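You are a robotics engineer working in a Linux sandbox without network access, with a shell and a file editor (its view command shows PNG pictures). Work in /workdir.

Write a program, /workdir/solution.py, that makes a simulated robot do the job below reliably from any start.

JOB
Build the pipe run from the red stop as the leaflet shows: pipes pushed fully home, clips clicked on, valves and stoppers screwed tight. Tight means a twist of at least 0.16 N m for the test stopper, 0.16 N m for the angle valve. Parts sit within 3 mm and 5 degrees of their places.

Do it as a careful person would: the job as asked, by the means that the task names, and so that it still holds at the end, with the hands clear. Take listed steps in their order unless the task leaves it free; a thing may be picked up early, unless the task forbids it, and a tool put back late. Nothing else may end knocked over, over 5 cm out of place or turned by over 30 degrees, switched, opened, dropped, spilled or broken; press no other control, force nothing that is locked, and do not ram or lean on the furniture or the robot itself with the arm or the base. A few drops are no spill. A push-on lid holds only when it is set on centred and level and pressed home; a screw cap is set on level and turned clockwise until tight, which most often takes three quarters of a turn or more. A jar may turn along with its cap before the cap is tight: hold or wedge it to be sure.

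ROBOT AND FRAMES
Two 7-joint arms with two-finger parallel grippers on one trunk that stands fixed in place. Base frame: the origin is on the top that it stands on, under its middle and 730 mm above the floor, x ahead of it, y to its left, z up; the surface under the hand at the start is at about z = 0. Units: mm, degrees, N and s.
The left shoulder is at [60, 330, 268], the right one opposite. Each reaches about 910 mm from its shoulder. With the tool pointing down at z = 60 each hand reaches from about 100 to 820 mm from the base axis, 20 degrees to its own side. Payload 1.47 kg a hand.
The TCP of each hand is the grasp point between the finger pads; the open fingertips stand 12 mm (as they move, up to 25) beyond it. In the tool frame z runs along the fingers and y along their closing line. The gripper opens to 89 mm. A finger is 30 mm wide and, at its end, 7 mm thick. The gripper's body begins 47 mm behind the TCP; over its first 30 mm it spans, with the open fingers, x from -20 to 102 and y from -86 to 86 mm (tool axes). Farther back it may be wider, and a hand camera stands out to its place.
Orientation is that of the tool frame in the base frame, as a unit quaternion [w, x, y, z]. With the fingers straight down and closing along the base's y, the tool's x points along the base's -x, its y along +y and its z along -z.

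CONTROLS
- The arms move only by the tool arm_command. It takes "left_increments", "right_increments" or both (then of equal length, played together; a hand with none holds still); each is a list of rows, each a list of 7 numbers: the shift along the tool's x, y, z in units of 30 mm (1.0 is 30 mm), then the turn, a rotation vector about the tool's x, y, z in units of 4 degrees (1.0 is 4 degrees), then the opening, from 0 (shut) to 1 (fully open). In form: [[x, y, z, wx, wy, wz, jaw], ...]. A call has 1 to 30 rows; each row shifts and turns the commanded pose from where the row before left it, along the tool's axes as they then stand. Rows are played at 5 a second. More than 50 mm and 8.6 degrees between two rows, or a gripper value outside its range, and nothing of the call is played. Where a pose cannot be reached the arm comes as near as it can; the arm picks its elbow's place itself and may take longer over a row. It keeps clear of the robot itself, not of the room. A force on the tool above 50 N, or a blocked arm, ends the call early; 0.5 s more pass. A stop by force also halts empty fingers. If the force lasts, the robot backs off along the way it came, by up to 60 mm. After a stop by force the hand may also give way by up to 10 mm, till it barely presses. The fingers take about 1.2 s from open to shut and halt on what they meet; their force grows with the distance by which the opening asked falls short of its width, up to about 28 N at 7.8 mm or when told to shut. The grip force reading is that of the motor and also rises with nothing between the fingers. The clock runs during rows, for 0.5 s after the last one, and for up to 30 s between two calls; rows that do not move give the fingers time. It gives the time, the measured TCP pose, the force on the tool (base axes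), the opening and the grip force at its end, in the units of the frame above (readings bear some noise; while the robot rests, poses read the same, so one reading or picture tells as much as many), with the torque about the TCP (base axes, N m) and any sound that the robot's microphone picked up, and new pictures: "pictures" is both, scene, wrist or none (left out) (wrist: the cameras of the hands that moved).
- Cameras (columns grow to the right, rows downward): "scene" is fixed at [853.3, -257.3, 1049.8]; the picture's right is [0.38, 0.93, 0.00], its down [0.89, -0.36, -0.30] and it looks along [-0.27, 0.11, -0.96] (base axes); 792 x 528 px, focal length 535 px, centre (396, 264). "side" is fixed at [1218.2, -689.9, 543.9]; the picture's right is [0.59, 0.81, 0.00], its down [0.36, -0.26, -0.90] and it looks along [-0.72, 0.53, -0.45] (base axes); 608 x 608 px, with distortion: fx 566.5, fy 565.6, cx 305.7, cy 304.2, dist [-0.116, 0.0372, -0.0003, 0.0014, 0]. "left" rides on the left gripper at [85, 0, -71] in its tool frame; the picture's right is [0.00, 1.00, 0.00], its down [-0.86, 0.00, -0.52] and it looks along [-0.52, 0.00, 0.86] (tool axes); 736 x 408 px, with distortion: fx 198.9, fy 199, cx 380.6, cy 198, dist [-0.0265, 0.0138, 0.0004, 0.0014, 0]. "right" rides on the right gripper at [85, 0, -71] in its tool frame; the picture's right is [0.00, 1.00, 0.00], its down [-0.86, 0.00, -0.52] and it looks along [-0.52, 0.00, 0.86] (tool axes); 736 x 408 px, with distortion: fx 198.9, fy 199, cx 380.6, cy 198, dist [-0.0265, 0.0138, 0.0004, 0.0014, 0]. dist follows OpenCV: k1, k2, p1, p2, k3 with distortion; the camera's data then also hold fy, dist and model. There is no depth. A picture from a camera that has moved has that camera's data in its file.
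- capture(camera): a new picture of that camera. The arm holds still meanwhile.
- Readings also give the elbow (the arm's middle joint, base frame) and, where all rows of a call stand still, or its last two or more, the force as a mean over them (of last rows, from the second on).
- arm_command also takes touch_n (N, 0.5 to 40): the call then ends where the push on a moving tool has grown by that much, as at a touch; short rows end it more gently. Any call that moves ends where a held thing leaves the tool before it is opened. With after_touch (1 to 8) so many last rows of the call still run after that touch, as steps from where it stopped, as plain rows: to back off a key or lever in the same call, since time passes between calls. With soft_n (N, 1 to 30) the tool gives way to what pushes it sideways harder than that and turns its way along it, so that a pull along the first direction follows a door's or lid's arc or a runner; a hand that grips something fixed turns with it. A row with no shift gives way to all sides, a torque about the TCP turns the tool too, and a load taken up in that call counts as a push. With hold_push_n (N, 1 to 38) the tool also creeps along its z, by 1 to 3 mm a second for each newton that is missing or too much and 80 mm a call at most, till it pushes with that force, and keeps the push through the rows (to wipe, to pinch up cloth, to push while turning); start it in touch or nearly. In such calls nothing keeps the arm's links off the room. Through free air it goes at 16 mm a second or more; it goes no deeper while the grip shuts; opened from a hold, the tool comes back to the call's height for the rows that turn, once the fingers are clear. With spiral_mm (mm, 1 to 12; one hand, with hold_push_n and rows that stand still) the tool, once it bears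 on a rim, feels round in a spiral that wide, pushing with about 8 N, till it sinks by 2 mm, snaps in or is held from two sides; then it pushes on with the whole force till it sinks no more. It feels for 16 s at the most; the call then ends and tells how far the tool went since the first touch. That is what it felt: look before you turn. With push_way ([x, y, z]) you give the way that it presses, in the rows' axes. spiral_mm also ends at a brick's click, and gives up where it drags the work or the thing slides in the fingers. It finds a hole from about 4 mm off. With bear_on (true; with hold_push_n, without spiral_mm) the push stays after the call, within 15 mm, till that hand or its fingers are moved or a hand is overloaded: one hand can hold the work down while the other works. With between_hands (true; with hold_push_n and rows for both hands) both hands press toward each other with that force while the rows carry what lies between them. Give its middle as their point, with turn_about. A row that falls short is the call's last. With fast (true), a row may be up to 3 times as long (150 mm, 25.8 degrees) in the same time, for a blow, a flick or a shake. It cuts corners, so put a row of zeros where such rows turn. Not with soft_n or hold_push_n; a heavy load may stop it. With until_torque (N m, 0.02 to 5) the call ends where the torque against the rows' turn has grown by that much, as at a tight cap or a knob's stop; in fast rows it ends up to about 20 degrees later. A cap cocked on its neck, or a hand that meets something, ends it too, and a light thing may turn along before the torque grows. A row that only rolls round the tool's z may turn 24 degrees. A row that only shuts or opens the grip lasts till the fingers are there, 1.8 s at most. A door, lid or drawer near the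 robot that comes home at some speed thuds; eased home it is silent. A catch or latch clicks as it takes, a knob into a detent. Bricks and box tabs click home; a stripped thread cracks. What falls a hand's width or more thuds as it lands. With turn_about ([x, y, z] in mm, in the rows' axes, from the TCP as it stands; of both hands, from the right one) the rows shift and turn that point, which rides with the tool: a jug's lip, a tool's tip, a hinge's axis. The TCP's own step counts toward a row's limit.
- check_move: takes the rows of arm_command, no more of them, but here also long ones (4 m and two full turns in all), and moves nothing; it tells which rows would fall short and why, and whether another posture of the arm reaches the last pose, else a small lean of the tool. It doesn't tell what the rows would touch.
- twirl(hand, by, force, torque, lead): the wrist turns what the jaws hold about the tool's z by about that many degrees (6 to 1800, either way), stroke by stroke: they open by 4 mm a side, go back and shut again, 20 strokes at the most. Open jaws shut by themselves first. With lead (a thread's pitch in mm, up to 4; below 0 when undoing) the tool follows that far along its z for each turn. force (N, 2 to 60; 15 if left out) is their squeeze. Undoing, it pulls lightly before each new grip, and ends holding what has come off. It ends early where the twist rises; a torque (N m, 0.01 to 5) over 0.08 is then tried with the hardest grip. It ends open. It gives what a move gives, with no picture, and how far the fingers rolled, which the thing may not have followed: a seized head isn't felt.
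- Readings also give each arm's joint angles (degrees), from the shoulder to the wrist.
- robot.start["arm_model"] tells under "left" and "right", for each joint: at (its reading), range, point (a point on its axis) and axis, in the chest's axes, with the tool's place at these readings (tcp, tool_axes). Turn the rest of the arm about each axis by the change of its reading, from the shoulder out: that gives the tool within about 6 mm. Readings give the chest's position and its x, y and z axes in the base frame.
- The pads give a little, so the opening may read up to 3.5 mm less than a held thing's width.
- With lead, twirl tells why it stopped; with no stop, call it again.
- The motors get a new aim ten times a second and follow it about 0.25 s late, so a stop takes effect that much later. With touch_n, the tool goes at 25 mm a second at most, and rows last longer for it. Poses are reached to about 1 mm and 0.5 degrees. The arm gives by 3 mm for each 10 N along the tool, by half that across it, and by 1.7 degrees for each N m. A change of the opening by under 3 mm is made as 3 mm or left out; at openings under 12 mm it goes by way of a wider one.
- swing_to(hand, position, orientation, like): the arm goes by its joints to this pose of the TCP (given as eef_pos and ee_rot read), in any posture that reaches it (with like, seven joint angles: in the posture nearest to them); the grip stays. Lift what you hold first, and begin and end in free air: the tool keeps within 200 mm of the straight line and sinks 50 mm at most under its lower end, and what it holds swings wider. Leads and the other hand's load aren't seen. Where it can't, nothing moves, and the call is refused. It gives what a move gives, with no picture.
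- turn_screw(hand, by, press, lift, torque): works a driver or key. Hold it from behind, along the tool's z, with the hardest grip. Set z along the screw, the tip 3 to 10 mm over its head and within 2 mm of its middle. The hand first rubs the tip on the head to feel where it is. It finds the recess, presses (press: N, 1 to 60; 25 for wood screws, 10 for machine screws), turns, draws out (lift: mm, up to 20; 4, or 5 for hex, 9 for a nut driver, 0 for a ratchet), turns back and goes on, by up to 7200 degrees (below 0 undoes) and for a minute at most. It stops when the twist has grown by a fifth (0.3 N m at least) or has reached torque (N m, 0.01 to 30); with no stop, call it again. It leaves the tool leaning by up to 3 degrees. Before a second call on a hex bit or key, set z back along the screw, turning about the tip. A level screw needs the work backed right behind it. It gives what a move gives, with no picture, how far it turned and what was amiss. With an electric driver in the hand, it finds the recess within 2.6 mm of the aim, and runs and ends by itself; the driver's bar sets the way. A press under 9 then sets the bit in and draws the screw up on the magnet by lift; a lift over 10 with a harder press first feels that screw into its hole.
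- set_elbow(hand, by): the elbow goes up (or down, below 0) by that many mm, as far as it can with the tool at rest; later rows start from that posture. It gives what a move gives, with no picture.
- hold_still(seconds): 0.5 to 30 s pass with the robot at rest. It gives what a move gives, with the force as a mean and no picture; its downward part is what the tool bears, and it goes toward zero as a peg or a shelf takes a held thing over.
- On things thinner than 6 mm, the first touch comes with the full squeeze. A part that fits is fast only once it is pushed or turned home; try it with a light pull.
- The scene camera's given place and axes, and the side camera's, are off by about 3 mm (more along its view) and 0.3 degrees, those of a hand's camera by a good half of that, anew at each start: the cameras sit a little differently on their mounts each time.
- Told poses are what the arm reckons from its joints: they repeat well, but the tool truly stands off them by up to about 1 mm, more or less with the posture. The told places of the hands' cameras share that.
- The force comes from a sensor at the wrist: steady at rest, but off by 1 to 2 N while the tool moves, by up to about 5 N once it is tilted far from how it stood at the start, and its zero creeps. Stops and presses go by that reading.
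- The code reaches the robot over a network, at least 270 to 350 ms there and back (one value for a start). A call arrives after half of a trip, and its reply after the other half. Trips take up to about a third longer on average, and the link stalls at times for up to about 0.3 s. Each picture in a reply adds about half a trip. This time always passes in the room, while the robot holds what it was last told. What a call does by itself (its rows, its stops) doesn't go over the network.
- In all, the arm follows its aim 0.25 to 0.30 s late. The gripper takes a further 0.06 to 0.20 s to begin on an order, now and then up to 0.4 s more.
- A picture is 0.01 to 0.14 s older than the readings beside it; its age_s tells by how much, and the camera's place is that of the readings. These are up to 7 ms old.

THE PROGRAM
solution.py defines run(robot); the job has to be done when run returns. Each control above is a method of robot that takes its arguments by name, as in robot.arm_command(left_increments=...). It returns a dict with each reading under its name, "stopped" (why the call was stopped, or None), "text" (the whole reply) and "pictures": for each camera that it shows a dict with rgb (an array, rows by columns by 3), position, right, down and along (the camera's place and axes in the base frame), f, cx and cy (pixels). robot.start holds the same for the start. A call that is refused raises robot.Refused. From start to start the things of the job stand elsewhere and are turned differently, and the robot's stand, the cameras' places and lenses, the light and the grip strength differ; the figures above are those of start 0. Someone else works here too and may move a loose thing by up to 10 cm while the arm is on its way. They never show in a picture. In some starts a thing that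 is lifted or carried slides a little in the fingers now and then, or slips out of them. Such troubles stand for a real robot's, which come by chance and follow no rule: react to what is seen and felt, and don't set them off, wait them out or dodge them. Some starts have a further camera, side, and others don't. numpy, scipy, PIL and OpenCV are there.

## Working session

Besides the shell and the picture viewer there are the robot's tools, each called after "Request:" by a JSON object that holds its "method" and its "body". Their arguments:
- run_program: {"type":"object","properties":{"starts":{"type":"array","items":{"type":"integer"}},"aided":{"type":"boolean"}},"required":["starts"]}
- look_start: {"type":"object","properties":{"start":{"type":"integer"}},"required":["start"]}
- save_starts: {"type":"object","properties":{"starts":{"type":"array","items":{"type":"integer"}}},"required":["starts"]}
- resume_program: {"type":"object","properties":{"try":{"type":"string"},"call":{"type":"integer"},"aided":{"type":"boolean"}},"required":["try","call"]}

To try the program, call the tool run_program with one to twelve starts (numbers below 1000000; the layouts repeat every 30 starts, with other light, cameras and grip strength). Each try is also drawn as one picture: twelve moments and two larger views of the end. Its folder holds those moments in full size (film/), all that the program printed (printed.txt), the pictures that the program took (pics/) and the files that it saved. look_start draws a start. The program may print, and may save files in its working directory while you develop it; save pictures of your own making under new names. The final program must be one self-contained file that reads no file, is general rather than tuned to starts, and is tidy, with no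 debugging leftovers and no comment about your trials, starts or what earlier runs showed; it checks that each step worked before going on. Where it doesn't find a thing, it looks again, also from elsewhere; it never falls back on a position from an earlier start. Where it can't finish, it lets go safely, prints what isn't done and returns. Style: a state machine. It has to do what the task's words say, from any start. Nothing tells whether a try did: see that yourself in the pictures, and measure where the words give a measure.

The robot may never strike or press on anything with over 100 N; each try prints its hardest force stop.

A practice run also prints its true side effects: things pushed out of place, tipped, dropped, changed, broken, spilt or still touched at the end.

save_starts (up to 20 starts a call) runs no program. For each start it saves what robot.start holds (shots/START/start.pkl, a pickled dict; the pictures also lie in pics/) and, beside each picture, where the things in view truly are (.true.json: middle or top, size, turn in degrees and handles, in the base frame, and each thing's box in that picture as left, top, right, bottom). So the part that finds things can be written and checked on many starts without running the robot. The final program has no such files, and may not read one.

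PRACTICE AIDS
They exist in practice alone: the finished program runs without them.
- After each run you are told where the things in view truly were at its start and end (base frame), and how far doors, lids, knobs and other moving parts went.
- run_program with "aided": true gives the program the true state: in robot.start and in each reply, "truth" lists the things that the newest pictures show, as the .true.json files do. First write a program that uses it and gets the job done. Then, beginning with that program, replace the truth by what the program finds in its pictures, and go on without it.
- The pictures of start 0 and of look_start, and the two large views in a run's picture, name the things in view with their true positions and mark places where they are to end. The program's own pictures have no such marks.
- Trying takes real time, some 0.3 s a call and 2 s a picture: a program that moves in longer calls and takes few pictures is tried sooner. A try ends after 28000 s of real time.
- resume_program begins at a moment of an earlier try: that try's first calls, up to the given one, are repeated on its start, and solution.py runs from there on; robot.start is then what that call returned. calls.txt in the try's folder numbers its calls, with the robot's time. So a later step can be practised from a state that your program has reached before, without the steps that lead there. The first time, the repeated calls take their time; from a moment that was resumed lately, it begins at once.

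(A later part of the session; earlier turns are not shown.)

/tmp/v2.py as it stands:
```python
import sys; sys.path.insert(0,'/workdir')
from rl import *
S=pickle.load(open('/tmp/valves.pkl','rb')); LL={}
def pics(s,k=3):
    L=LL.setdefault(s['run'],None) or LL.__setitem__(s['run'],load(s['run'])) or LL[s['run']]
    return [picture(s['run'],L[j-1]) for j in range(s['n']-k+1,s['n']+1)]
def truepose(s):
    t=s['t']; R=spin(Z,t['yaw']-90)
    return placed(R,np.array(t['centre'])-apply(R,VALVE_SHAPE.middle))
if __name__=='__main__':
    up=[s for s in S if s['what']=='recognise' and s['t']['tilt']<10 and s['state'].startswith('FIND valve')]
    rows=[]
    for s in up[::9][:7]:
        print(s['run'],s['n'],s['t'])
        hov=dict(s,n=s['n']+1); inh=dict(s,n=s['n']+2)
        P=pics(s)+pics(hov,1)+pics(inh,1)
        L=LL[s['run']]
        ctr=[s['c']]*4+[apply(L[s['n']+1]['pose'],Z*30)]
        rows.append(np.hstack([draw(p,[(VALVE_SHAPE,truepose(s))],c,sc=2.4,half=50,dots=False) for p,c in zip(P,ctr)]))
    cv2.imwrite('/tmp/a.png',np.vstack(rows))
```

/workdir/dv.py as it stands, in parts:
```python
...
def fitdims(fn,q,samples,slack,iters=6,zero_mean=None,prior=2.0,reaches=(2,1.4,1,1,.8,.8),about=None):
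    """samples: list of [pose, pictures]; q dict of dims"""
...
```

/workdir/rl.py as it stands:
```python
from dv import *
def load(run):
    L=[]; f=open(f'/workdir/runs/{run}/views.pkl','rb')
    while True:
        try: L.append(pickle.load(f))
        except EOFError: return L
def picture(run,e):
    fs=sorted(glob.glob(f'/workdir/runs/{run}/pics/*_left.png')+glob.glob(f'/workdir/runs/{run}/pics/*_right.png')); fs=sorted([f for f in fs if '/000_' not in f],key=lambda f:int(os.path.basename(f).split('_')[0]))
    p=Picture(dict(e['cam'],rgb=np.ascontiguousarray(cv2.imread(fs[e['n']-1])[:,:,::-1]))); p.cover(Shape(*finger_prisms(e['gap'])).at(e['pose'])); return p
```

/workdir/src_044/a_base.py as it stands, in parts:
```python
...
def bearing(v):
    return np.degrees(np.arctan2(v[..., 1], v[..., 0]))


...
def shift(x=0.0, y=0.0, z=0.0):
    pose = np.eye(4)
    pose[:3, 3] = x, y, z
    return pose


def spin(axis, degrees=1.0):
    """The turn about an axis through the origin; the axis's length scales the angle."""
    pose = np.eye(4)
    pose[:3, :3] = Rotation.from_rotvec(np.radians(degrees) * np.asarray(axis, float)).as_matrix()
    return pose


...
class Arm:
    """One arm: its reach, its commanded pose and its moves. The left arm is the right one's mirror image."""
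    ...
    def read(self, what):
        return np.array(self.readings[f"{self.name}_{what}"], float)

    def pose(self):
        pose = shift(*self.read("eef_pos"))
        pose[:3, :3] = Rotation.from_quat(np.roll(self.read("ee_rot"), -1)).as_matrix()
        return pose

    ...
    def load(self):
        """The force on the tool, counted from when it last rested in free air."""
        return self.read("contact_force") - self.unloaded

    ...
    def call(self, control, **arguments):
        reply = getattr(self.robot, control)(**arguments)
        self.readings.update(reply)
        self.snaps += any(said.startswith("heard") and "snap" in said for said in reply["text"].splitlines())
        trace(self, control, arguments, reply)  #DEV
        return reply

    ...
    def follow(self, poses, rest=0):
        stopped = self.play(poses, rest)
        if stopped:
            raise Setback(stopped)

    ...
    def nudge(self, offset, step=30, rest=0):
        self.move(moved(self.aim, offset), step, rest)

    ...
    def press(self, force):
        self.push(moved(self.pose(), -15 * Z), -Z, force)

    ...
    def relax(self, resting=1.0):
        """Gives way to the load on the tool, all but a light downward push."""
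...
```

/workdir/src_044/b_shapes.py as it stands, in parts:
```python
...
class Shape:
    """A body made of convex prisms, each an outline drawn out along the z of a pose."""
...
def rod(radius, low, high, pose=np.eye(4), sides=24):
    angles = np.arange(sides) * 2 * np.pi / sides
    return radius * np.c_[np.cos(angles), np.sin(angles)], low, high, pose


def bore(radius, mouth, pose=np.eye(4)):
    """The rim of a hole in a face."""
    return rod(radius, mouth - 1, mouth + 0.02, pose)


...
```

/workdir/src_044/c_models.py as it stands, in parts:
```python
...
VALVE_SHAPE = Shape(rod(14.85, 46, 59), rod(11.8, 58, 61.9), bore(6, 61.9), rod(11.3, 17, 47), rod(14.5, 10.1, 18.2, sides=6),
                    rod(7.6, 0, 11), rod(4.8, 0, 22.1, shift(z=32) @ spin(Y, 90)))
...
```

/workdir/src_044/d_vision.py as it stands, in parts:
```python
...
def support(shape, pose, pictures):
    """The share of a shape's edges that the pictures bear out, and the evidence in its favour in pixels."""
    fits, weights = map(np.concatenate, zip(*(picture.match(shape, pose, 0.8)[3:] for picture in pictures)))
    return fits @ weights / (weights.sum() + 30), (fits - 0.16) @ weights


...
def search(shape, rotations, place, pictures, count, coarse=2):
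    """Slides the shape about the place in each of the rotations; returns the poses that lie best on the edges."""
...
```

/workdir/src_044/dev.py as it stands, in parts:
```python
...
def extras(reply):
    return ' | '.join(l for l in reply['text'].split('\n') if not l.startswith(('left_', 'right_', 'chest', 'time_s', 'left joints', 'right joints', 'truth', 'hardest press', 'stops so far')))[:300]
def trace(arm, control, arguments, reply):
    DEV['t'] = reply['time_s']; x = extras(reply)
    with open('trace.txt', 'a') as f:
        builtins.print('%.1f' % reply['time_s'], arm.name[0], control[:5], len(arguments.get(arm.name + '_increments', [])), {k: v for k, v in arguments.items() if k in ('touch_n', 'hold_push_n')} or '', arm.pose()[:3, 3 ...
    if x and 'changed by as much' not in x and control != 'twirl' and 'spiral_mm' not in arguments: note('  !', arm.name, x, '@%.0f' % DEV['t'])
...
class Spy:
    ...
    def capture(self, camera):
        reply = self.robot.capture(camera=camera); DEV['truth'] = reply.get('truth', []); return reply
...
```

View /tmp/a.png

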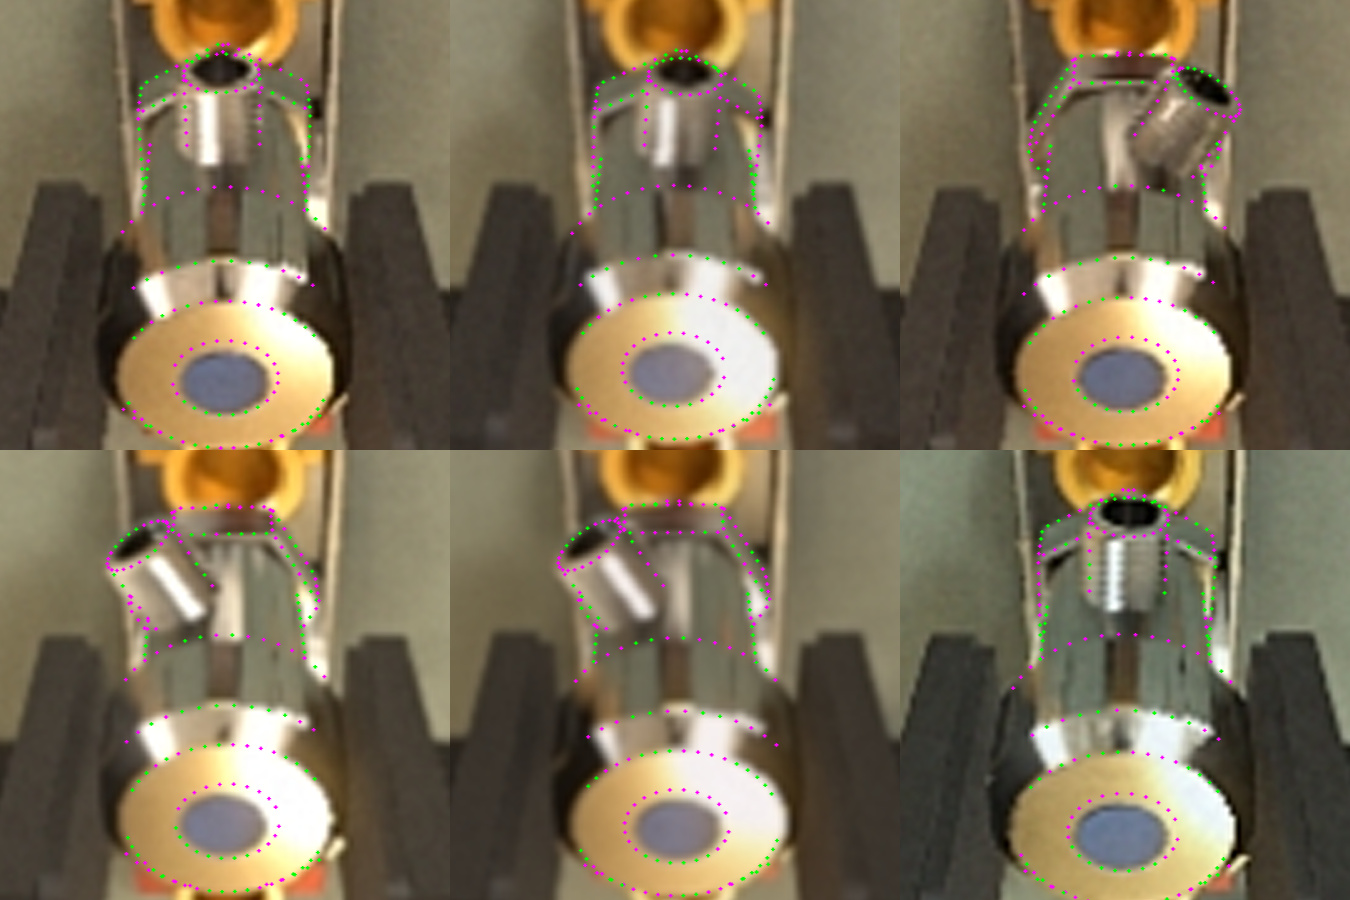

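```bash
cd /workdir; grep -n twirl runs/040_start121/calls.txt runs/042_start137/calls.txt runs/040_start118/calls.txt; grep -B4 twirl runs/040_start121/trace.txt | head -6 | cut -c1-220; cat > src/t_yaw.py <<'EOF'
PRE = 0
def bare(robot, readings, name):
    hand = Arm.__new__(Arm)
    hand.robot, hand.name, hand.readings, hand.snaps = robot, name, readings, 0
    hand.aim = hand.pose(); hand.opening = 0; hand.unloaded = np.zeros(3)
    return hand
def run(robot):
    readings = dict(robot.start)
    hand = bare(robot, readings, min(('left', 'right'), key=lambda n: readings[n + '_eef_pos'][2]))
    def show(tag):
        T = robot.capture(camera=hand.name).get('truth', [])
        print(tag, hand.pose()[:3, 3], 'yaw %.1f' % bearing(hand.pose()[:3, 0]), 'J7', hand.read('joint angles')[6], hand.load().round(1), hand.read('moment')[2], extras(readings)[:60],
              [(t['name'].split()[-1], *map(int, t['centre']), t['yaw'], t['tilt']) for t in T if np.linalg.norm(np.array(t['centre'])[:2] - hand.pose()[:2, 3]) < 10])
    print('\n\n\n')
    show('before')
    for k in range(PRE):
        hand.follow([hand.aim @ spin(Z, a) for a in (2, 4, 6, 8, 10)]); show('pre')
    for _ in range(3):
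        reply = hand.call('twirl', hand=hand.name, by=1500, force=15, torque=0.28, lead=1.8)
        show('twirl')
        if reply['stopped']: break
EOF
./mk src/t_yaw.py
```

```text
runs/040_start121/calls.txt:1029:1029 1712.4 s twirl
runs/040_start121/calls.txt:1109:1109 1918.8 s twirl
runs/040_start121/calls.txt:1110:1110 1944.2 s twirl
runs/040_start121/calls.txt:1220:1220 2206.7 s twirl
runs/040_start121/calls.txt:1221:1221 2232.0 s twirl
runs/040_start121/calls.txt:1299:1299 2438.1 s twirl
runs/042_start137/calls.txt:1108:1108 1853.8 s twirl
runs/042_start137/calls.txt:1227:1227 2122.1 s twirl
runs/042_start137/calls.txt:1228:1228 2147.4 s twirl
runs/042_start137/calls.txt:1341:1341 2410.4 s twirl
runs/042_start137/calls.txt:1342:1342 2435.7 s twirl
runs/042_start137/calls.txt:1460:1460 2688.4 s twirl
runs/042_start137/calls.txt:1461:1461 2713.6 s twirl
runs/040_start118/calls.txt:1056:1056 1737.3 s twirl
runs/040_start118/calls.txt:1165:1165 1990.4 s twirl
runs/040_start118/calls.txt:1166:1166 2015.3 s twirl
runs/040_start118/calls.txt:1259:1259 2238.8 s twirl
runs/040_start118/calls.txt:1296:1296 2308.7 s twirl
runs/040_start118/calls.txt:1375:1375 2501.3 s twirl
runs/040_start118/calls.txt:1376:1376 2525.4 s twirl
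1629.1 r arm_c 1  [465.6 -91.7 157.3] F [-0.4  0.1 -0.2] M [ 0.03 -0.01  0.02] gap 30.0 J [ 48   5 -18 124   2  51 -61] 
1632.4 r arm_c 8 {'touch_n': 3.5} [465.6 -92.7 129.3] F [ 0.   0.2 -2.5] M [0.02 0.02 0.02] gap 30.0 J [ 47   8 -17 126   3  47 -62] 
1634.0 r arm_c 10 {'touch_n': 3.5} [466.2 -92.6 128.3] F [-0.1  0.2  1. ] M [-0.01  0.08  0.02] gap 30.0 J [ 47   8 -17 126   3  46 -62] stopped in row 4 (right hand): the force on the tool changed by as much as was aske
1635.3 r arm_c 2  [466.3 -92.5 128.2] F [-0.5 -0.1  3.5] M [-0.01  0.1   0.02] gap 30.0 J [ 47   8 -17 126   3  47 -62] 
1712.4 r twirl 0  [465.7 -93.1 122. ] F [-0.2  0.2  1. ] M [0.01 0.01 0.02] gap 44.8 J [ 28   8   2 126   1  46  87] fingers rolled: 1076.0 | strokes: 8 | stopped: the twist at the wrist rose to the torque asked for
--
```

Request:
{"method": "resume_program", "body": {"try": "040_start121", "call": 1028, "aided": true}}

```text
start 121: the program ran to its end; ended at 1713 s after 3 calls; force stops 0; side effects: none; picture: runs/052_start121/film.png
truly, at the start (base frame, mm): brass elbow middle [388.0, -320.0, 35.0], turned -129.0 degrees; copper pipe middle [560.0, -155.0, 27.0], turned 90.0 degrees; brass tee middle [609.0, -393.0, 35.0], turned 14.0 degrees; copper pipe middle [560.0, -20.0, 27.0], turned 90.0 degrees; brass tee middle [684.0, 224.0, 35.0], turned 72.0 degrees; copper pipe middle [560.0, 115.0, 27.0], turned 90.0 degrees; brass elbow middle [398.0, 259.0, 35.0], turned -71.0 degrees; pipe clip middle [697.0, -86.0, 20.0], turned -72.0 degrees; pipe clip middle [644.0, 131.0, 20.0], turned 122.0 degrees; pipe clip middle [516.0, 272.0, 20.0], turned 43.0 degrees; test stopper middle [658.0, -278.0, 26.0], turned 117.0 degrees; angle valve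 middle [698.0, -152.0, 25.0], turned 23.0 degrees; angle valve middle [524.0, 356.0, 25.0], turned 72.0 degrees; test stopper middle [671.0, -10.0, 26.0], turned 33.0 degrees; leaflet middle [222.0, -22.0, 133.0], turned 93.0 degrees; mounting rail middle [465.0, -20.0, 23.0], turned 90.0 degrees
truly, at the end (base frame, mm): brass elbow middle [466.0, -207.0, 39.0], turned 90.0 degrees; copper pipe middle [466.0, -153.0, 36.0], turned 90.0 degrees; brass tee middle [466.0, -93.0, 39.0], turned 91.0 degrees; copper pipe middle [465.0, -33.0, 36.0], turned -90.0 degrees; brass tee middle [465.0, 26.0, 39.0], turned 89.0 degrees; copper pipe middle [466.0, 86.0, 36.0], turned -90.0 degrees; brass elbow middle [466.0, 140.0, 39.0], turned -90.0 degrees; pipe clip middle [466.0, -153.0, 34.0], turned -90.0 degrees; pipe clip middle [466.0, -33.0, 34.0], turned 90.0 degrees; pipe clip middle [466.0, 87.0, 34.0], turned 90.0 degrees; test stopper middle [659.0, -279.0, 26.0], turned 118.0 degrees; angle valve middle [467.0, -90.0, 83.0], turned 164.0 degrees; angle valve middle [524.0, 354.0, 25.0], turned 72.0 degrees; test stopper middle [671.0, -12.0, 26.0], turned 33.0 degrees; mounting rail middle [466.0, -23.0, 23.0], turned 90.0 degrees; pipe run job board middle [535.0, -22.0, 14.0], turned 90.0 degrees
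truly, parts that move: kitchen scale tare button slides from 0 (shut) to 2 (open) mm: -0 at the start, -0 to -0 on the way, -0 at the end




before [466.3 -92.6 128.5] yaw 89.6 J7 -61.9 [-0.3 -0.4  2. ] 0.02  [('tee', 465, -94, 39, 90.0, 0), ('valve', 466, -90, 89, 176.0, 0)]
twirl [465.5 -92.7 121.9] yaw -57.6 J7 88.8 [ 0.   0.2 -0.5] 0.03 fingers rolled: 1076.0 | strokes: 8 | stopped: the twist at  [('tee', 466, -93, 39, 91.0, 0), ('valve', 467, -90, 83, 164.0, 0)]
```

```bash
cd /workdir; sed -i 's/^PRE = 0/PRE = 3/' src/t_yaw.py; ./mk src/t_yaw.py
```

```text
(no output)
```

Request:
{"method": "resume_program", "body": {"try": "040_start121", "call": 1028, "aided": true}}

```text
start 121: the program ran to its end; ended at 1720 s after 9 calls; force stops 0; side effects: none; picture: runs/053_start121/film.png
truly, at the start (base frame, mm): brass elbow middle [388.0, -320.0, 35.0], turned -129.0 degrees; copper pipe middle [560.0, -155.0, 27.0], turned 90.0 degrees; brass tee middle [609.0, -393.0, 35.0], turned 14.0 degrees; copper pipe middle [560.0, -20.0, 27.0], turned 90.0 degrees; brass tee middle [684.0, 224.0, 35.0], turned 72.0 degrees; copper pipe middle [560.0, 115.0, 27.0], turned 90.0 degrees; brass elbow middle [398.0, 259.0, 35.0], turned -71.0 degrees; pipe clip middle [697.0, -86.0, 20.0], turned -72.0 degrees; pipe clip middle [644.0, 131.0, 20.0], turned 122.0 degrees; pipe clip middle [516.0, 272.0, 20.0], turned 43.0 degrees; test stopper middle [658.0, -278.0, 26.0], turned 117.0 degrees; angle valve middle [698.0, -152.0, 25.0], turned 23.0 degrees; angle valve middle [524.0, 356.0, 25.0], turned 72.0 degrees; test stopper middle [671.0, -10.0, 26.0], turned 33.0 degrees; leaflet middle [222.0, -22.0, 133.0], turned 93.0 degrees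; mounting rail middle [465.0, -20.0, 23.0], turned 90.0 degrees
truly, at the end (base frame, mm): brass elbow middle [465.0, -207.0, 39.0], turned 90.0 degrees; copper pipe middle [466.0, -153.0, 36.0], turned 90.0 degrees; brass tee middle [466.0, -94.0, 39.0], turned 91.0 degrees; copper pipe middle [465.0, -33.0, 36.0], turned -90.0 degrees; brass tee middle [466.0, 26.0, 39.0], turned 90.0 degrees; copper pipe middle [466.0, 86.0, 36.0], turned -90.0 degrees; brass elbow middle [466.0, 140.0, 39.0], turned -89.0 degrees; pipe clip middle [466.0, -153.0, 34.0], turned -90.0 degrees; pipe clip middle [466.0, -33.0, 34.0], turned 90.0 degrees; pipe clip middle [466.0, 87.0, 34.0], turned 90.0 degrees; test stopper middle [659.0, -279.0, 26.0], turned 118.0 degrees; angle valve middle [466.0, -90.0, 83.0], turned 164.0 degrees; angle valve middle [524.0, 354.0, 25.0], turned 72.0 degrees; test stopper middle [671.0, -12.0, 26.0], turned 33.0 degrees; mounting rail middle [466.0, -23.0, 23.0], turned 90.0 degrees; pipe run job board middle [535.0, -22.0, 14.0], turned 90.0 degrees




before [466.3 -92.6 128.5] yaw 89.6 J7 -61.9 [-0.3 -0.4  2. ] 0.02  [('tee', 465, -94, 39, 90.0, 0), ('valve', 466, -90, 89, 176.0, 0)]
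pre [466.6 -92.9 128.5] yaw 79.8 J7 -52.2 [-0.1 -0.5  2.1] 0.02  [('tee', 465, -94, 39, 90.0, 0), ('valve', 467, -90, 88, 166.0, 0)]
pre [466.6 -92.8 128.5] yaw 69.6 J7 -42.1 [-0.8 -0.8  2.7] 0.05  [('tee', 466, -93, 39, 90.0, 0), ('valve', 467, -90, 88, 156.0, 0)]
pre [466.6 -92.8 128.4] yaw 59.7 J7 -32.2 [-0.7 -0.8  2.7] 0.05  [('tee', 466, -93, 39, 90.0, 0), ('valve', 468, -91, 88, 146.0, 0)]
twirl [466.  -93.3 121.7] yaw -53.5 J7 83.2 [-0.1  0.1 -0.3] 0.02 fingers rolled: 1046.0 | strokes: 8 | stopped: the twist at  [('tee', 466, -94, 39, 91.0, 0), ('valve', 466, -90, 83, 164.0, 0)]
```

```bash
cd /workdir; export OMP_NUM_THREADS=1 OPENBLAS_NUM_THREADS=1; cat > /tmp/v6.py <<'EOF'
import sys,re; sys.path.insert(0,'/tmp')
from v2 import *
wrap=lambda a:(a+180)%360-180
rows=[]
for i,s in enumerate(S):
    if s['what']!='verify': continue
    inh=[q for q in S[:i] if q['run']==s['run'] and q['what']=='in'][-1]
    L=LL.get(s['run']) or LL.setdefault(s['run'],load(s['run']))
    def tee(n):
        return min([t for t in L[n-1]['truth'] if 'tee' in t['name']],key=lambda t:np.linalg.norm(np.array(t['centre'])-s['c']))
    a,b=tee(inh['n']),tee(s['n'])
    log=open(f"/workdir/runs/{s['run']}/log.txt").read().split('\n'); k=[j for j,l in enumerate(log) if l.strip()==s['line']][0]
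    j=max(j for j in range(k) if log[j].startswith('SET_DOWN')); land=re.search(r'landed (\S+)',log[j+1])[1]
    rows.append((int(wrap(inh['t']['yaw']-a['yaw'])),int(wrap(s['t']['yaw']-b['yaw']-inh['t']['yaw']+a['yaw'])),land,s['run'][2:3]+s['run'][-3:]))
print('; '.join('%d %+d (%s %s)'%r for r in sorted(rows)))
EOF
python /tmp/v6.py; python - <<'EOF'
import re
L=open('/workdir/runs/040_start121/trace.txt').read().split('\n'); k=[i for i,l in enumerate(L) if 'twirl' in l][0]
print('\n'.join(l[:130] for l in L[k-14:k]))
EOF
```

```text
-180 -1 (5.9 0119); -179 +1 (7.3 3141); -177 +2 (7.9 2134); -150 +0 (5.8 0129); -149 -13 (6.2 0118); -148 +6 (5.3 3147); -146 -1 (5.8 0128); -143 +0 (6.2 3139); -121 -1 (5.6 3145); -91 -1 (5.7 3142); -91 +0 (6.2 3143); -90 +0 (5.7 2137); -87 +1 (6.1 2135); -65 +0 (6.6 2130); -64 +0 (5.1 0127); -63 +0 (4.6 3152); -62 +1 (4.8 2131); -60 -1 (4.2 2127); -58 +0 (5.5 3141); -58 +0 (6.6 2110); -58 +4 (6.1 0104); -57 +1 (6.9 2104); -31 +1 (5.9 3147); -30 +4 (5.1 2133); -29 +3 (5.5 0125); -28 +0 (5.2 2110); -26 +1 (5.7 0110); -4 -1 (5.9 2132); -3 +2 (6.0 3138); -2 -12 (5.5 3150); -1 -14 (6.4 0121); -1 -13 (5.4 0129); -1 -1 (5.3 0114); -1 +4 (6.3 3143); 0 -15 (6.0 2137); 0 -1 (6.2 0110); 2 -1 (6.2 0127); 28 +0 (5.6 3150); 30 +2 (5.0 2124); 32 +2 (5.7 0128); 59 +1 (5.7 3146); 59 +2 (6.2 2133); 60 +0 (6.0 2104); 60 +2 (5.5 0126); 61 +0 (6.3 0125); 61 +1 (5.0 3136); 61 +2 (5.6 0119); 62 +0 (6.6 2134); 63 +0 (6.5 3152); 86 -14 (5.7 0121); 88 +0 (5.1 0118); 88 +2 (5.3 2131); 90 +0 (5.4 0104); 90 +1 (5.7 3146); 92 -1 (5.8 3136); 92 +1 (5.7 0114); 94 +0 (5.8 3139); 118 +0 (5.6 2135); 119 +1 (6.8 2124); 120 +0 (5.4 3138); 121 +3 (7.3 2127); 121 +4 (5.6 3132); 147 +1 (5.7 3132); 151 +1 (5.2 2130); 151 +3 (6.1 3142); 153 -1 (7.0 3145); 177 +0 (5.6 0126)
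1609.7 r arm_c 1  [ 636.7 -322.   115.7] F [-0.2 -0.3  0.4] M [-0.01  0.02  0.01] gap 41.6 J [ 17  28 -19 100  11  54  19] 
1612.0 r arm_c 7 {'touch_n': 3.5} [ 636.5 -321.3   92.4] F [-0.1 -0.6  0.1] M [0.04 0.02 0.03] gap 41.6 J [ 17  30 -18 100  12  51
1614.1 r arm_c 6 {'touch_n': 3.5} [ 637.3 -321.3   85.7] F [-0.4 -0.4 -0.3] M [ 0.   -0.02  0.03] gap 41.6 J [ 17  31 -18 101  12 
1615.8 r arm_c 1  [ 637.4 -321.3   85.9] F [-0.4 -0.5  0.1] M [ 0.01 -0.01  0.03] gap 30.0 J [ 17  31 -18 101  12  50  18] 
1617.5 r arm_c 3  [ 637.7 -322.   136.9] F [ 0.  -0.3 -0.9] M [-0.01  0.04  0.02] gap 30.0 J [ 17  27 -19  98  10  57  20] 
1620.2 r arm_c 9  [ 567.  -191.7  151.9] F [ 0.1 -0.7 -1.2] M [0.04 0.06 0.02] gap 30.0 J [ 22  15  -7 111   2  54 -18] 
1621.5 r swing 0  [ 567.3 -191.6  151.5] F [ 0.  -0.6 -1. ] M [0.03 0.04 0.02] gap 30.0 J [ 31  16 -17 111   5  54 -20] 
1624.2 r arm_c 9  [465.4 -93.1 157. ] F [ 0.1 -0.4 -1.1] M [0.01 0.06 0.02] gap 30.0 J [ 36   5  -5 124   1  52 -60] 
1625.6 r swing 0  [466.1 -93.  157.1] F [ 0.1 -0.6 -1. ] M [0.02 0.06 0.01] gap 30.0 J [ 48   5 -18 123   2  52 -61] 
1626.8 r arm_c 2  [466.1 -93.  157.1] F [ 0.  -0.7 -1.2] M [0.04 0.05 0.01] gap 30.0 J [ 48   5 -18 123   2  52 -61] 
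1629.1 r arm_c 1  [465.6 -91.7 157.3] F [-0.4  0.1 -0.2] M [ 0.03 -0.01  0.02] gap 30.0 J [ 48   5 -18 124   2  51 -61] 
1632.4 r arm_c 8 {'touch_n': 3.5} [465.6 -92.7 129.3] F [ 0.   0.2 -2.5] M [0.02 0.02 0.02] gap 30.0 J [ 47   8 -17 126   3  47 -6
1634.0 r arm_c 10 {'touch_n': 3.5} [466.2 -92.6 128.3] F [-0.1  0.2  1. ] M [-0.01  0.08  0.02] gap 30.0 J [ 47   8 -17 126   3  4
1635.3 r arm_c 2  [466.3 -92.5 128.2] F [-0.5 -0.1  3.5] M [-0.01  0.1   0.02] gap 30.0 J [ 47   8 -17 126   3  47 -62] 
```

```bash
cd /workdir; cat > src/t_yaw.py <<'EOF'
def bare(robot, readings, name):
    hand = Arm.__new__(Arm)
    hand.robot, hand.name, hand.readings, hand.snaps = robot, name, readings, 0
    hand.aim = hand.pose(); hand.opening = 0; hand.unloaded = np.zeros(3)
    return hand
def run(robot):
    readings = dict(robot.start)
    hand = bare(robot, readings, min(('left', 'right'), key=lambda n: readings[n + '_eef_pos'][2]))
    def show(tag, truth=False):
        T = robot.capture(camera=hand.name).get('truth', []) if truth else []
        print(tag, hand.pose()[:3, 3], 'yaw %.1f' % bearing(hand.pose()[:3, 0]), hand.load().round(1), hand.read('moment'), extras(readings)[:30],
              [(t['name'].split()[-1], *map(int, t['centre']), t['yaw'], t['tilt']) for t in T if np.linalg.norm(np.array(t['centre'])[:2] - hand.pose()[:2, 3]) < 10])
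    def pull(tag):
        z = hand.pose()[2, 3]; out = []
        for k in range(5):
            hand.nudge(Z, rest=1); out.append('%.1f/%.1f' % (hand.pose()[2, 3] - z, hand.load()[2]))
            if hand.load()[2] < -2.5: break
        print(tag, 'pull', *out)
        hand.press(2)
    def turn(by):
        hand.follow([hand.aim @ spin(Z, by * k / 3) for k in (1, 2, 3)], rest=1)
    show('before', True)
    hand.press(8); show('hard', True); hand.relax(2)
    pull('after hard')
    pull('again')
    turn(-20); show('ccw20', True); pull('ccw')
    for k in range(4):
        turn(5); show('cw5'); pull('cw')
    for _ in range(3):
        reply = hand.call('twirl', hand=hand.name, by=1500, force=15, torque=0.28, lead=1.8)
        show('twirl', True)
        if reply['stopped']: break
EOF
./mk src/t_yaw.py
```

```text
(no output)
```

Request:
{"method": "resume_program", "body": {"try": "040_start121", "call": 1028, "aided": true}}

```text
start 121: the program ran to its end; ended at 1824 s after 88 calls; force stops 0; side effects: none; picture: runs/054_start121/film.png
truly, at the start (base frame, mm): brass elbow middle [388.0, -320.0, 35.0], turned -129.0 degrees; copper pipe middle [560.0, -155.0, 27.0], turned 90.0 degrees; brass tee middle [609.0, -393.0, 35.0], turned 14.0 degrees; copper pipe middle [560.0, -20.0, 27.0], turned 90.0 degrees; brass tee middle [684.0, 224.0, 35.0], turned 72.0 degrees; copper pipe middle [560.0, 115.0, 27.0], turned 90.0 degrees; brass elbow middle [398.0, 259.0, 35.0], turned -71.0 degrees; pipe clip middle [697.0, -86.0, 20.0], turned -72.0 degrees; pipe clip middle [644.0, 131.0, 20.0], turned 122.0 degrees; pipe clip middle [516.0, 272.0, 20.0], turned 43.0 degrees; test stopper middle [658.0, -278.0, 26.0], turned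 117.0 degrees; angle valve middle [698.0, -152.0, 25.0], turned 23.0 degrees; angle valve middle [524.0, 356.0, 25.0], turned 72.0 degrees; test stopper middle [671.0, -10.0, 26.0], turned 33.0 degrees; leaflet middle [222.0, -22.0, 133.0], turned 93.0 degrees; mounting rail middle [465.0, -20.0, 23.0], turned 90.0 degrees
truly, at the end (base frame, mm): brass elbow middle [466.0, -207.0, 39.0], turned 90.0 degrees; copper pipe middle [466.0, -153.0, 36.0], turned 90.0 degrees; brass tee middle [466.0, -94.0, 39.0], turned 91.0 degrees; copper pipe middle [465.0, -33.0, 36.0], turned -90.0 degrees; brass tee middle [466.0, 26.0, 39.0], turned 90.0 degrees; copper pipe middle [466.0, 86.0, 36.0], turned -90.0 degrees; brass elbow middle [465.0, 140.0, 39.0], turned -90.0 degrees; pipe clip middle [466.0, -153.0, 34.0], turned -90.0 degrees; pipe clip middle [466.0, -33.0, 34.0], turned 90.0 degrees; pipe clip middle [466.0, 87.0, 34.0], turned 90.0 degrees; test stopper middle [659.0, -279.0, 26.0], turned 118.0 degrees; angle valve middle [466.0, -90.0, 83.0], turned 170.0 degrees; angle valve middle [524.0, 354.0, 25.0], turned 72.0 degrees; test stopper middle [671.0, -12.0, 26.0], turned 33.0 degrees; mounting rail middle [466.0, -23.0, 23.0], turned 90.0 degrees; pipe run job board middle [535.0, -22.0, 14.0], turned 90.0 degrees
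before [466.3 -92.6 128.5] yaw 89.6 [-0.3 -0.4  2. ] [-0.01  0.1   0.02]  [('tee', 465, -94, 39, 90.0, 0), ('valve', 466, -90, 89, 176.0, 0)]
hard [466.5 -92.7 128.5] yaw 89.7 [-2.  -0.8  9.1] [-0.08  0.25  0.02]  [('tee', 466, -94, 39, 90.0, 0), ('valve', 466, -90, 88, 176.0, 0)]
after hard pull 0.1/-0.1 0.5/-1.4 1.5/-1.6 1.8/-1.6 2.9/-1.6
again pull 0.0/2.7 0.0/0.3 0.5/-1.6 1.9/-1.5 3.1/-1.5
ccw20 [465.3 -93.3 128.2] yaw 109.4 [-0.4 -0.1  2.6] [0.01 0.01 0.02]  [('tee', 465, -94, 39, 90.0, 0), ('valve', 464, -90, 89, -165.0, 0)]
ccw pull 0.0/0.2 0.5/-1.8 1.8/-1.6 2.5/-1.6 4.1/-1.6
cw5 [465.8 -93.6 128.2] yaw 104.6 [-0.6  0.5  4.9] [-0.02  0.08  0.02]  []
cw pull 0.0/2.9 0.0/0.7 0.5/-1.5 1.8/-1.4 2.8/-1.4
cw5 [465.7 -93.4 128.2] yaw 99.5 [-0.1  0.2  2.3] [-0.01  0.01  0.03]  []
cw pull 0.0/0.1 0.5/-1.8 2.0/-1.6 3.0/-1.7 4.1/-1.6
cw5 [465.7 -93.1 128.3] yaw 94.5 [1.5 0.5 2.9] [0.01 0.   0.02]  []
cw pull 0.1/2.0 0.1/0.2 0.2/-2.4 1.9/-1.8 2.6/-1.6
cw5 [465.8 -93.8 128.1] yaw 89.4 [ 0.6 -0.1  4.2] [-0.06 -0.08  0.03]  []
cw pull 0.0/2.6 0.1/0.3 0.4/-1.6 1.7/-1.4 3.1/-1.6
twirl [465.5 -92.8 122.7] yaw -50.3 [-0.1 -0.3 -0.4] [ 0.04 -0.01  0.03] fingers rolled: 1076.0 | strok [('tee', 466, -94, 39, 91.0, 0), ('valve', 466, -90, 83, 170.0, 0)]
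```

```bash
cd /workdir; head -8 runs/054_start121/printed.txt
```

```text
before [466.3 -92.6 128.5] yaw 89.6 [-0.3 -0.4  2. ] [-0.01  0.1   0.02]  [('tee', 465, -94, 39, 90.0, 0), ('valve', 466, -90, 89, 176.0, 0)]
hard [466.5 -92.7 128.5] yaw 89.7 [-2.  -0.8  9.1] [-0.08  0.25  0.02]  [('tee', 466, -94, 39, 90.0, 0), ('valve', 466, -90, 88, 176.0, 0)]
after hard pull 0.1/-0.1 0.5/-1.4 1.5/-1.6 1.8/-1.6 2.9/-1.6
again pull 0.0/2.7 0.0/0.3 0.5/-1.6 1.9/-1.5 3.1/-1.5
ccw20 [465.3 -93.3 128.2] yaw 109.4 [-0.4 -0.1  2.6] [0.01 0.01 0.02]  [('tee', 465, -94, 39, 90.0, 0), ('valve', 464, -90, 89, -165.0, 0)]
ccw pull 0.0/0.2 0.5/-1.8 1.8/-1.6 2.5/-1.6 4.1/-1.6
cw5 [465.8 -93.6 128.2] yaw 104.6 [-0.6  0.5  4.9] [-0.02  0.08  0.02]  []
cw pull 0.0/2.9 0.0/0.7 0.5/-1.5 1.8/-1.4 2.8/-1.4
```

```bash
cd /workdir; python - <<'EOF'
s=open('src/t_yaw.py').read()
a=s.index("    hand.press(8)"); b=s.index("    for _ in range(3):")
s=s[:a]+"""    pull('first')
    for k in range(8):
        turn(3); show('cw3')
    pull('after')
"""+s[b:]
open('src/t_yaw.py','w').write(s)
EOF
./mk src/t_yaw.py
```

```text
(no output)
```

Request:
{"method": "resume_program", "body": {"try": "044_start217", "call": 1062, "aided": true}}

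```text
start 217: the program ran to its end; ended at 1861 s after 29 calls; force stops 0; side effects: none; picture: runs/055_start217/film.png
truly, at the start (base frame, mm): brass elbow middle [404.0, -290.0, 35.0], turned 61.0 degrees; copper pipe middle [560.0, -105.0, 27.0], turned 90.0 degrees; brass tee middle [696.0, -297.0, 35.0], turned -176.0 degrees; copper pipe middle [560.0, 30.0, 27.0], turned 90.0 degrees; brass tee middle [674.0, 215.0, 35.0], turned 1.0 degrees; copper pipe middle [560.0, 165.0, 27.0], turned 90.0 degrees; brass elbow middle [365.0, 286.0, 35.0], turned 1.0 degrees; pipe clip middle [516.0, -37.0, 20.0], turned -6.0 degrees; pipe clip middle [668.0, -156.0, 20.0], turned -56.0 degrees; pipe clip middle [510.0, 402.0, 20.0], turned 173.0 degrees; test stopper middle [619.0, -341.0, 26.0], turned -156.0 degrees; angle valve middle [658.0, -69.0, 25.0], turned -107.0 degrees; angle valve middle [665.0, 415.0, 25.0], turned 52.0 degrees; test stopper middle [705.0, 21.0, 26.0], turned -34.0 degrees; mounting rail middle [465.0, 30.0, 23.0], turned 90.0 degrees; pipe run job board middle [535.0, 30.0, 14.0], turned 90.0 degrees
truly, at the end (base frame, mm): brass elbow middle [466.0, -156.0, 39.0], turned 90.0 degrees; copper pipe middle [466.0, -102.0, 36.0], turned 90.0 degrees; brass tee middle [466.0, -40.0, 39.0], turned -88.0 degrees; copper pipe middle [466.0, 21.0, 36.0], turned -90.0 degrees; brass tee middle [466.0, 81.0, 39.0], turned 90.0 degrees; copper pipe middle [466.0, 141.0, 36.0], turned 90.0 degrees; brass elbow middle [466.0, 194.0, 39.0], turned -90.0 degrees; pipe clip middle [466.0, 18.0, 34.0], turned 90.0 degrees; pipe clip middle [466.0, -102.0, 35.0], turned -89.0 degrees; pipe clip middle [466.0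, 138.0, 34.0], turned -90.0 degrees; test stopper middle [619.0, -343.0, 26.0], turned -156.0 degrees; angle valve middle [463.0, -38.0, 83.0], turned -133.0 degrees; angle valve middle [665.0, 414.0, 25.0], turned 52.0 degrees; test stopper middle [705.0, 20.0, 26.0], turned -35.0 degrees; mounting rail middle [466.0, 28.0, 23.0], turned 90.0 degrees; pipe run job board middle [536.0, 28.0, 14.0], turned 90.0 degrees
before [468.5 -41.5 128.2] yaw 91.1 [-1.5  0.6  2.6] [-0.18 -0.21  0.  ]  [('tee', 467, -42, 40, -90.0, 1), ('valve', 465, -40, 89, -122.0, 1)]
first pull 0.0/2.5 0.0/0.6 0.1/-2.1 2.2/-0.9 3.3/-0.9
cw3 [467.9 -40.8 128. ] yaw 88.1 [-0.7  0.1  3. ] [-0.18 -0.19  0.02]  []
cw3 [467.7 -40.6 128.1] yaw 85.1 [-0.7  0.2  3.1] [-0.21 -0.21  0.  ]  []
cw3 [467.7 -40.9 128.1] yaw 82.3 [-0.7  0.5  3.1] [-0.18 -0.25  0.02]  []
cw3 [467.9 -40.9 128.1] yaw 79.1 [-1.2  0.3  3.3] [-0.17 -0.24  0.02]  []
cw3 [467.9 -40.6 128.1] yaw 76.2 [-1.2  0.9  3.1] [-0.2  -0.32  0.03]  []
cw3 [467.7 -40.7 128.1] yaw 73.0 [-0.8  0.7  3.1] [-0.21 -0.31  0.05]  []
cw3 [467.3 -41.  128. ] yaw 70.3 [0.1 1.6 2.3] [-0.16 -0.38  0.05]  []
cw3 [467.7 -40.7 128.1] yaw 67.2 [-0.4  0.7  3.3] [-0.23 -0.35  0.04]  []
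after pull 0.0/1.1 0.1/-1.6 0.4/-4.1
twirl [467.  -38.9 126.5] yaw -179.8 [-0.8  0.7  0.1] [-0.1  -0.13  0.01] fingers rolled: 632.0 | stroke [('tee', 466, -39, 39, -91.0, 0), ('valve', 463, -41, 85, -57.0, 0)]
twirl [466.7 -40.7 125.4] yaw -29.6 [-1.   0.6  0.2] [-0.08 -0.15  0.02] fingers rolled: 423.0 | stroke [('tee', 466, -40, 39, -88.0, 0), ('valve', 463, -38, 83, -133.0, 0)]
```

Request:
{"method": "resume_program", "body": {"try": "040_start121", "call": 1028, "aided": true}}

```text
start 121: the program ran to its end; ended at 1751 s after 28 calls; force stops 0; side effects: none; picture: runs/056_start121/film.png
truly, at the start (base frame, mm): brass elbow middle [388.0, -320.0, 35.0], turned -129.0 degrees; copper pipe middle [560.0, -155.0, 27.0], turned 90.0 degrees; brass tee middle [609.0, -393.0, 35.0], turned 14.0 degrees; copper pipe middle [560.0, -20.0, 27.0], turned 90.0 degrees; brass tee middle [684.0, 224.0, 35.0], turned 72.0 degrees; copper pipe middle [560.0, 115.0, 27.0], turned 90.0 degrees; brass elbow middle [398.0, 259.0, 35.0], turned -71.0 degrees; pipe clip middle [697.0, -86.0, 20.0], turned -72.0 degrees; pipe clip middle [644.0, 131.0, 20.0], turned 122.0 degrees; pipe clip middle [516.0, 272.0, 20.0], turned 43.0 degrees; test stopper middle [658.0, -278.0, 26.0], turned 117.0 degrees; angle valve middle [698.0, -152.0, 25.0], turned 23.0 degrees; angle valve middle [524.0, 356.0, 25.0], turned 72.0 degrees; test stopper middle [671.0, -10.0, 26.0], turned 33.0 degrees; leaflet middle [222.0, -22.0, 133.0], turned 93.0 degrees; mounting rail middle [465.0, -20.0, 23.0], turned 90.0 degrees
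truly, at the end (base frame, mm): brass elbow middle [466.0, -207.0, 39.0], turned 90.0 degrees; copper pipe middle [466.0, -153.0, 36.0], turned 90.0 degrees; brass tee middle [466.0, -93.0, 39.0], turned 92.0 degrees; copper pipe middle [465.0, -34.0, 36.0], turned -90.0 degrees; brass tee middle [465.0, 26.0, 39.0], turned 90.0 degrees; copper pipe middle [465.0, 86.0, 36.0], turned -90.0 degrees; brass elbow middle [465.0, 140.0, 39.0], turned -90.0 degrees; pipe clip middle [466.0, -153.0, 34.0], turned -90.0 degrees; pipe clip middle [466.0, -33.0, 34.0], turned 90.0 degrees; pipe clip middle [466.0, 87.0, 34.0], turned 90.0 degrees; test stopper middle [659.0, -279.0, 26.0], turned 118.0 degrees; angle valve middle [467.0, -90.0, 83.0], turned 163.0 degrees; angle valve middle [524.0, 354.0, 25.0], turned 72.0 degrees; test stopper middle [671.0, -12.0, 26.0], turned 33.0 degrees; mounting rail middle [466.0, -23.0, 23.0], turned 90.0 degrees; pipe run job board middle [535.0, -22.0, 14.0], turned 90.0 degrees
before [466.3 -92.6 128.5] yaw 89.6 [-0.3 -0.4  2. ] [-0.01  0.1   0.02]  [('tee', 465, -94, 39, 90.0, 0), ('valve', 466, -90, 89, 176.0, 0)]
first pull 0.0/1.9 0.1/-0.1 0.5/-1.4 1.3/-1.7 2.9/-1.6
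cw3 [466.3 -92.8 128.2] yaw 86.6 [-0.5 -0.9  3.7] [-0.05  0.04  0.03]  []
cw3 [466.3 -92.9 128.2] yaw 83.8 [-0.3 -0.8  3.6] [-0.04  0.07  0.02]  []
cw3 [466.3 -92.9 128.2] yaw 80.7 [-0.4 -0.8  3.4] [-0.03  0.06  0.03]  []
cw3 [466.3 -93.  128.2] yaw 77.7 [-0.1 -0.6  3.4] [-0.05  0.12  0.02]  []
cw3 [466.2 -92.8 128.2] yaw 74.6 [-0.3 -0.7  3.4] [-0.02  0.14  0.06]  []
cw3 [466.2 -92.8 128.2] yaw 71.8 [-0.3 -0.8  3.5] [-0.05  0.1   0.05]  []
cw3 [466.3 -93.  128.1] yaw 68.9 [-0.4  0.9  3.2] [0.01 0.12 0.05]  []
cw3 [466.3 -92.9 128.1] yaw 65.6 [-0.3 -1.   3.5] [-0.02  0.08  0.05]  []
after pull 0.0/2.4 0.0/0.0 0.7/-4.1
twirl [466.4 -93.7 121.6] yaw -52.0 [-0.3  0.1 -0.3] [-0.01 -0.03  0.02] fingers rolled: 1054.0 | strok [('tee', 466, -93, 39, 92.0, 0), ('valve', 467, -90, 83, 163.0, 0)]
```

```bash
cd /workdir; export OMP_NUM_THREADS=1 OPENBLAS_NUM_THREADS=1; cat > /tmp/v7.py <<'EOF'
import sys; sys.path.insert(0,'/tmp')
from v2 import *
D=pickle.load(open('/tmp/vD.pkl','rb'))
def fn(rk=14.85,zk0=46,zk1=59,rt=11.8,zt=61.9,rb=5.2,rbody=11.3,rh=14.5,zh0=10.1,zh1=18.2,rn=5.3,ln=22.1,zn=32,rm=3.6):
    N=shift(z=zn)@spin(Y,90)
    return Shape(rod(rk,zk0,zk1),rod(rt,58,zt),bore(rb,zt),rod(rbody,17,47),rod(rh,zh0,zh1,sides=6),rod(7.6,0,11),rod(rn,0,ln,N),bore(rm,ln,N))
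import inspect
q={k:v.default for k,v in inspect.signature(fn).parameters.items() if k!='zt'}
samples=[[pose.copy(),pics(s)] for s,pose,az in D[int(sys.argv[1])::3]]
print(np.mean([support(VALVE_SHAPE,*s)[0] for s in samples]))
fitdims(fn,q,samples,(2,2,2,1,1,.3),iters=7)
EOF
python /tmp/v7.py 0 & python /tmp/v7.py 1; wait
```

```text
0.3178847159489466
{'rk': 15.08, 'zk0': 46.74, 'zk1': 58.79, 'rt': 12.01, 'rb': 5.09, 'rbody': 11.32, 'rh': 14.34, 'zh0': 9.99, 'zh1': 17.75, 'rn': 5.4, 'ln': 21.95, 'zn': 30.76, 'rm': 3.78} sd [0.02 0.07 0.04 0.02 0.03 0.04 0.04 0.13 0.09 0.05 0.05 0.09 0.11] support 0.406
0.319006684069609
{'rk': 15.08, 'zk0': 46.77, 'zk1': 58.82, 'rt': 12.01, 'rb': 5.09, 'rbody': 11.33, 'rh': 14.36, 'zh0': 9.98, 'zh1': 17.67, 'rn': 5.3, 'ln': 21.93, 'zn': 30.62, 'rm': 3.81} sd [0.02 0.07 0.04 0.02 0.03 0.04 0.04 0.13 0.09 0.05 0.05 0.1  0.13] support 0.399
```

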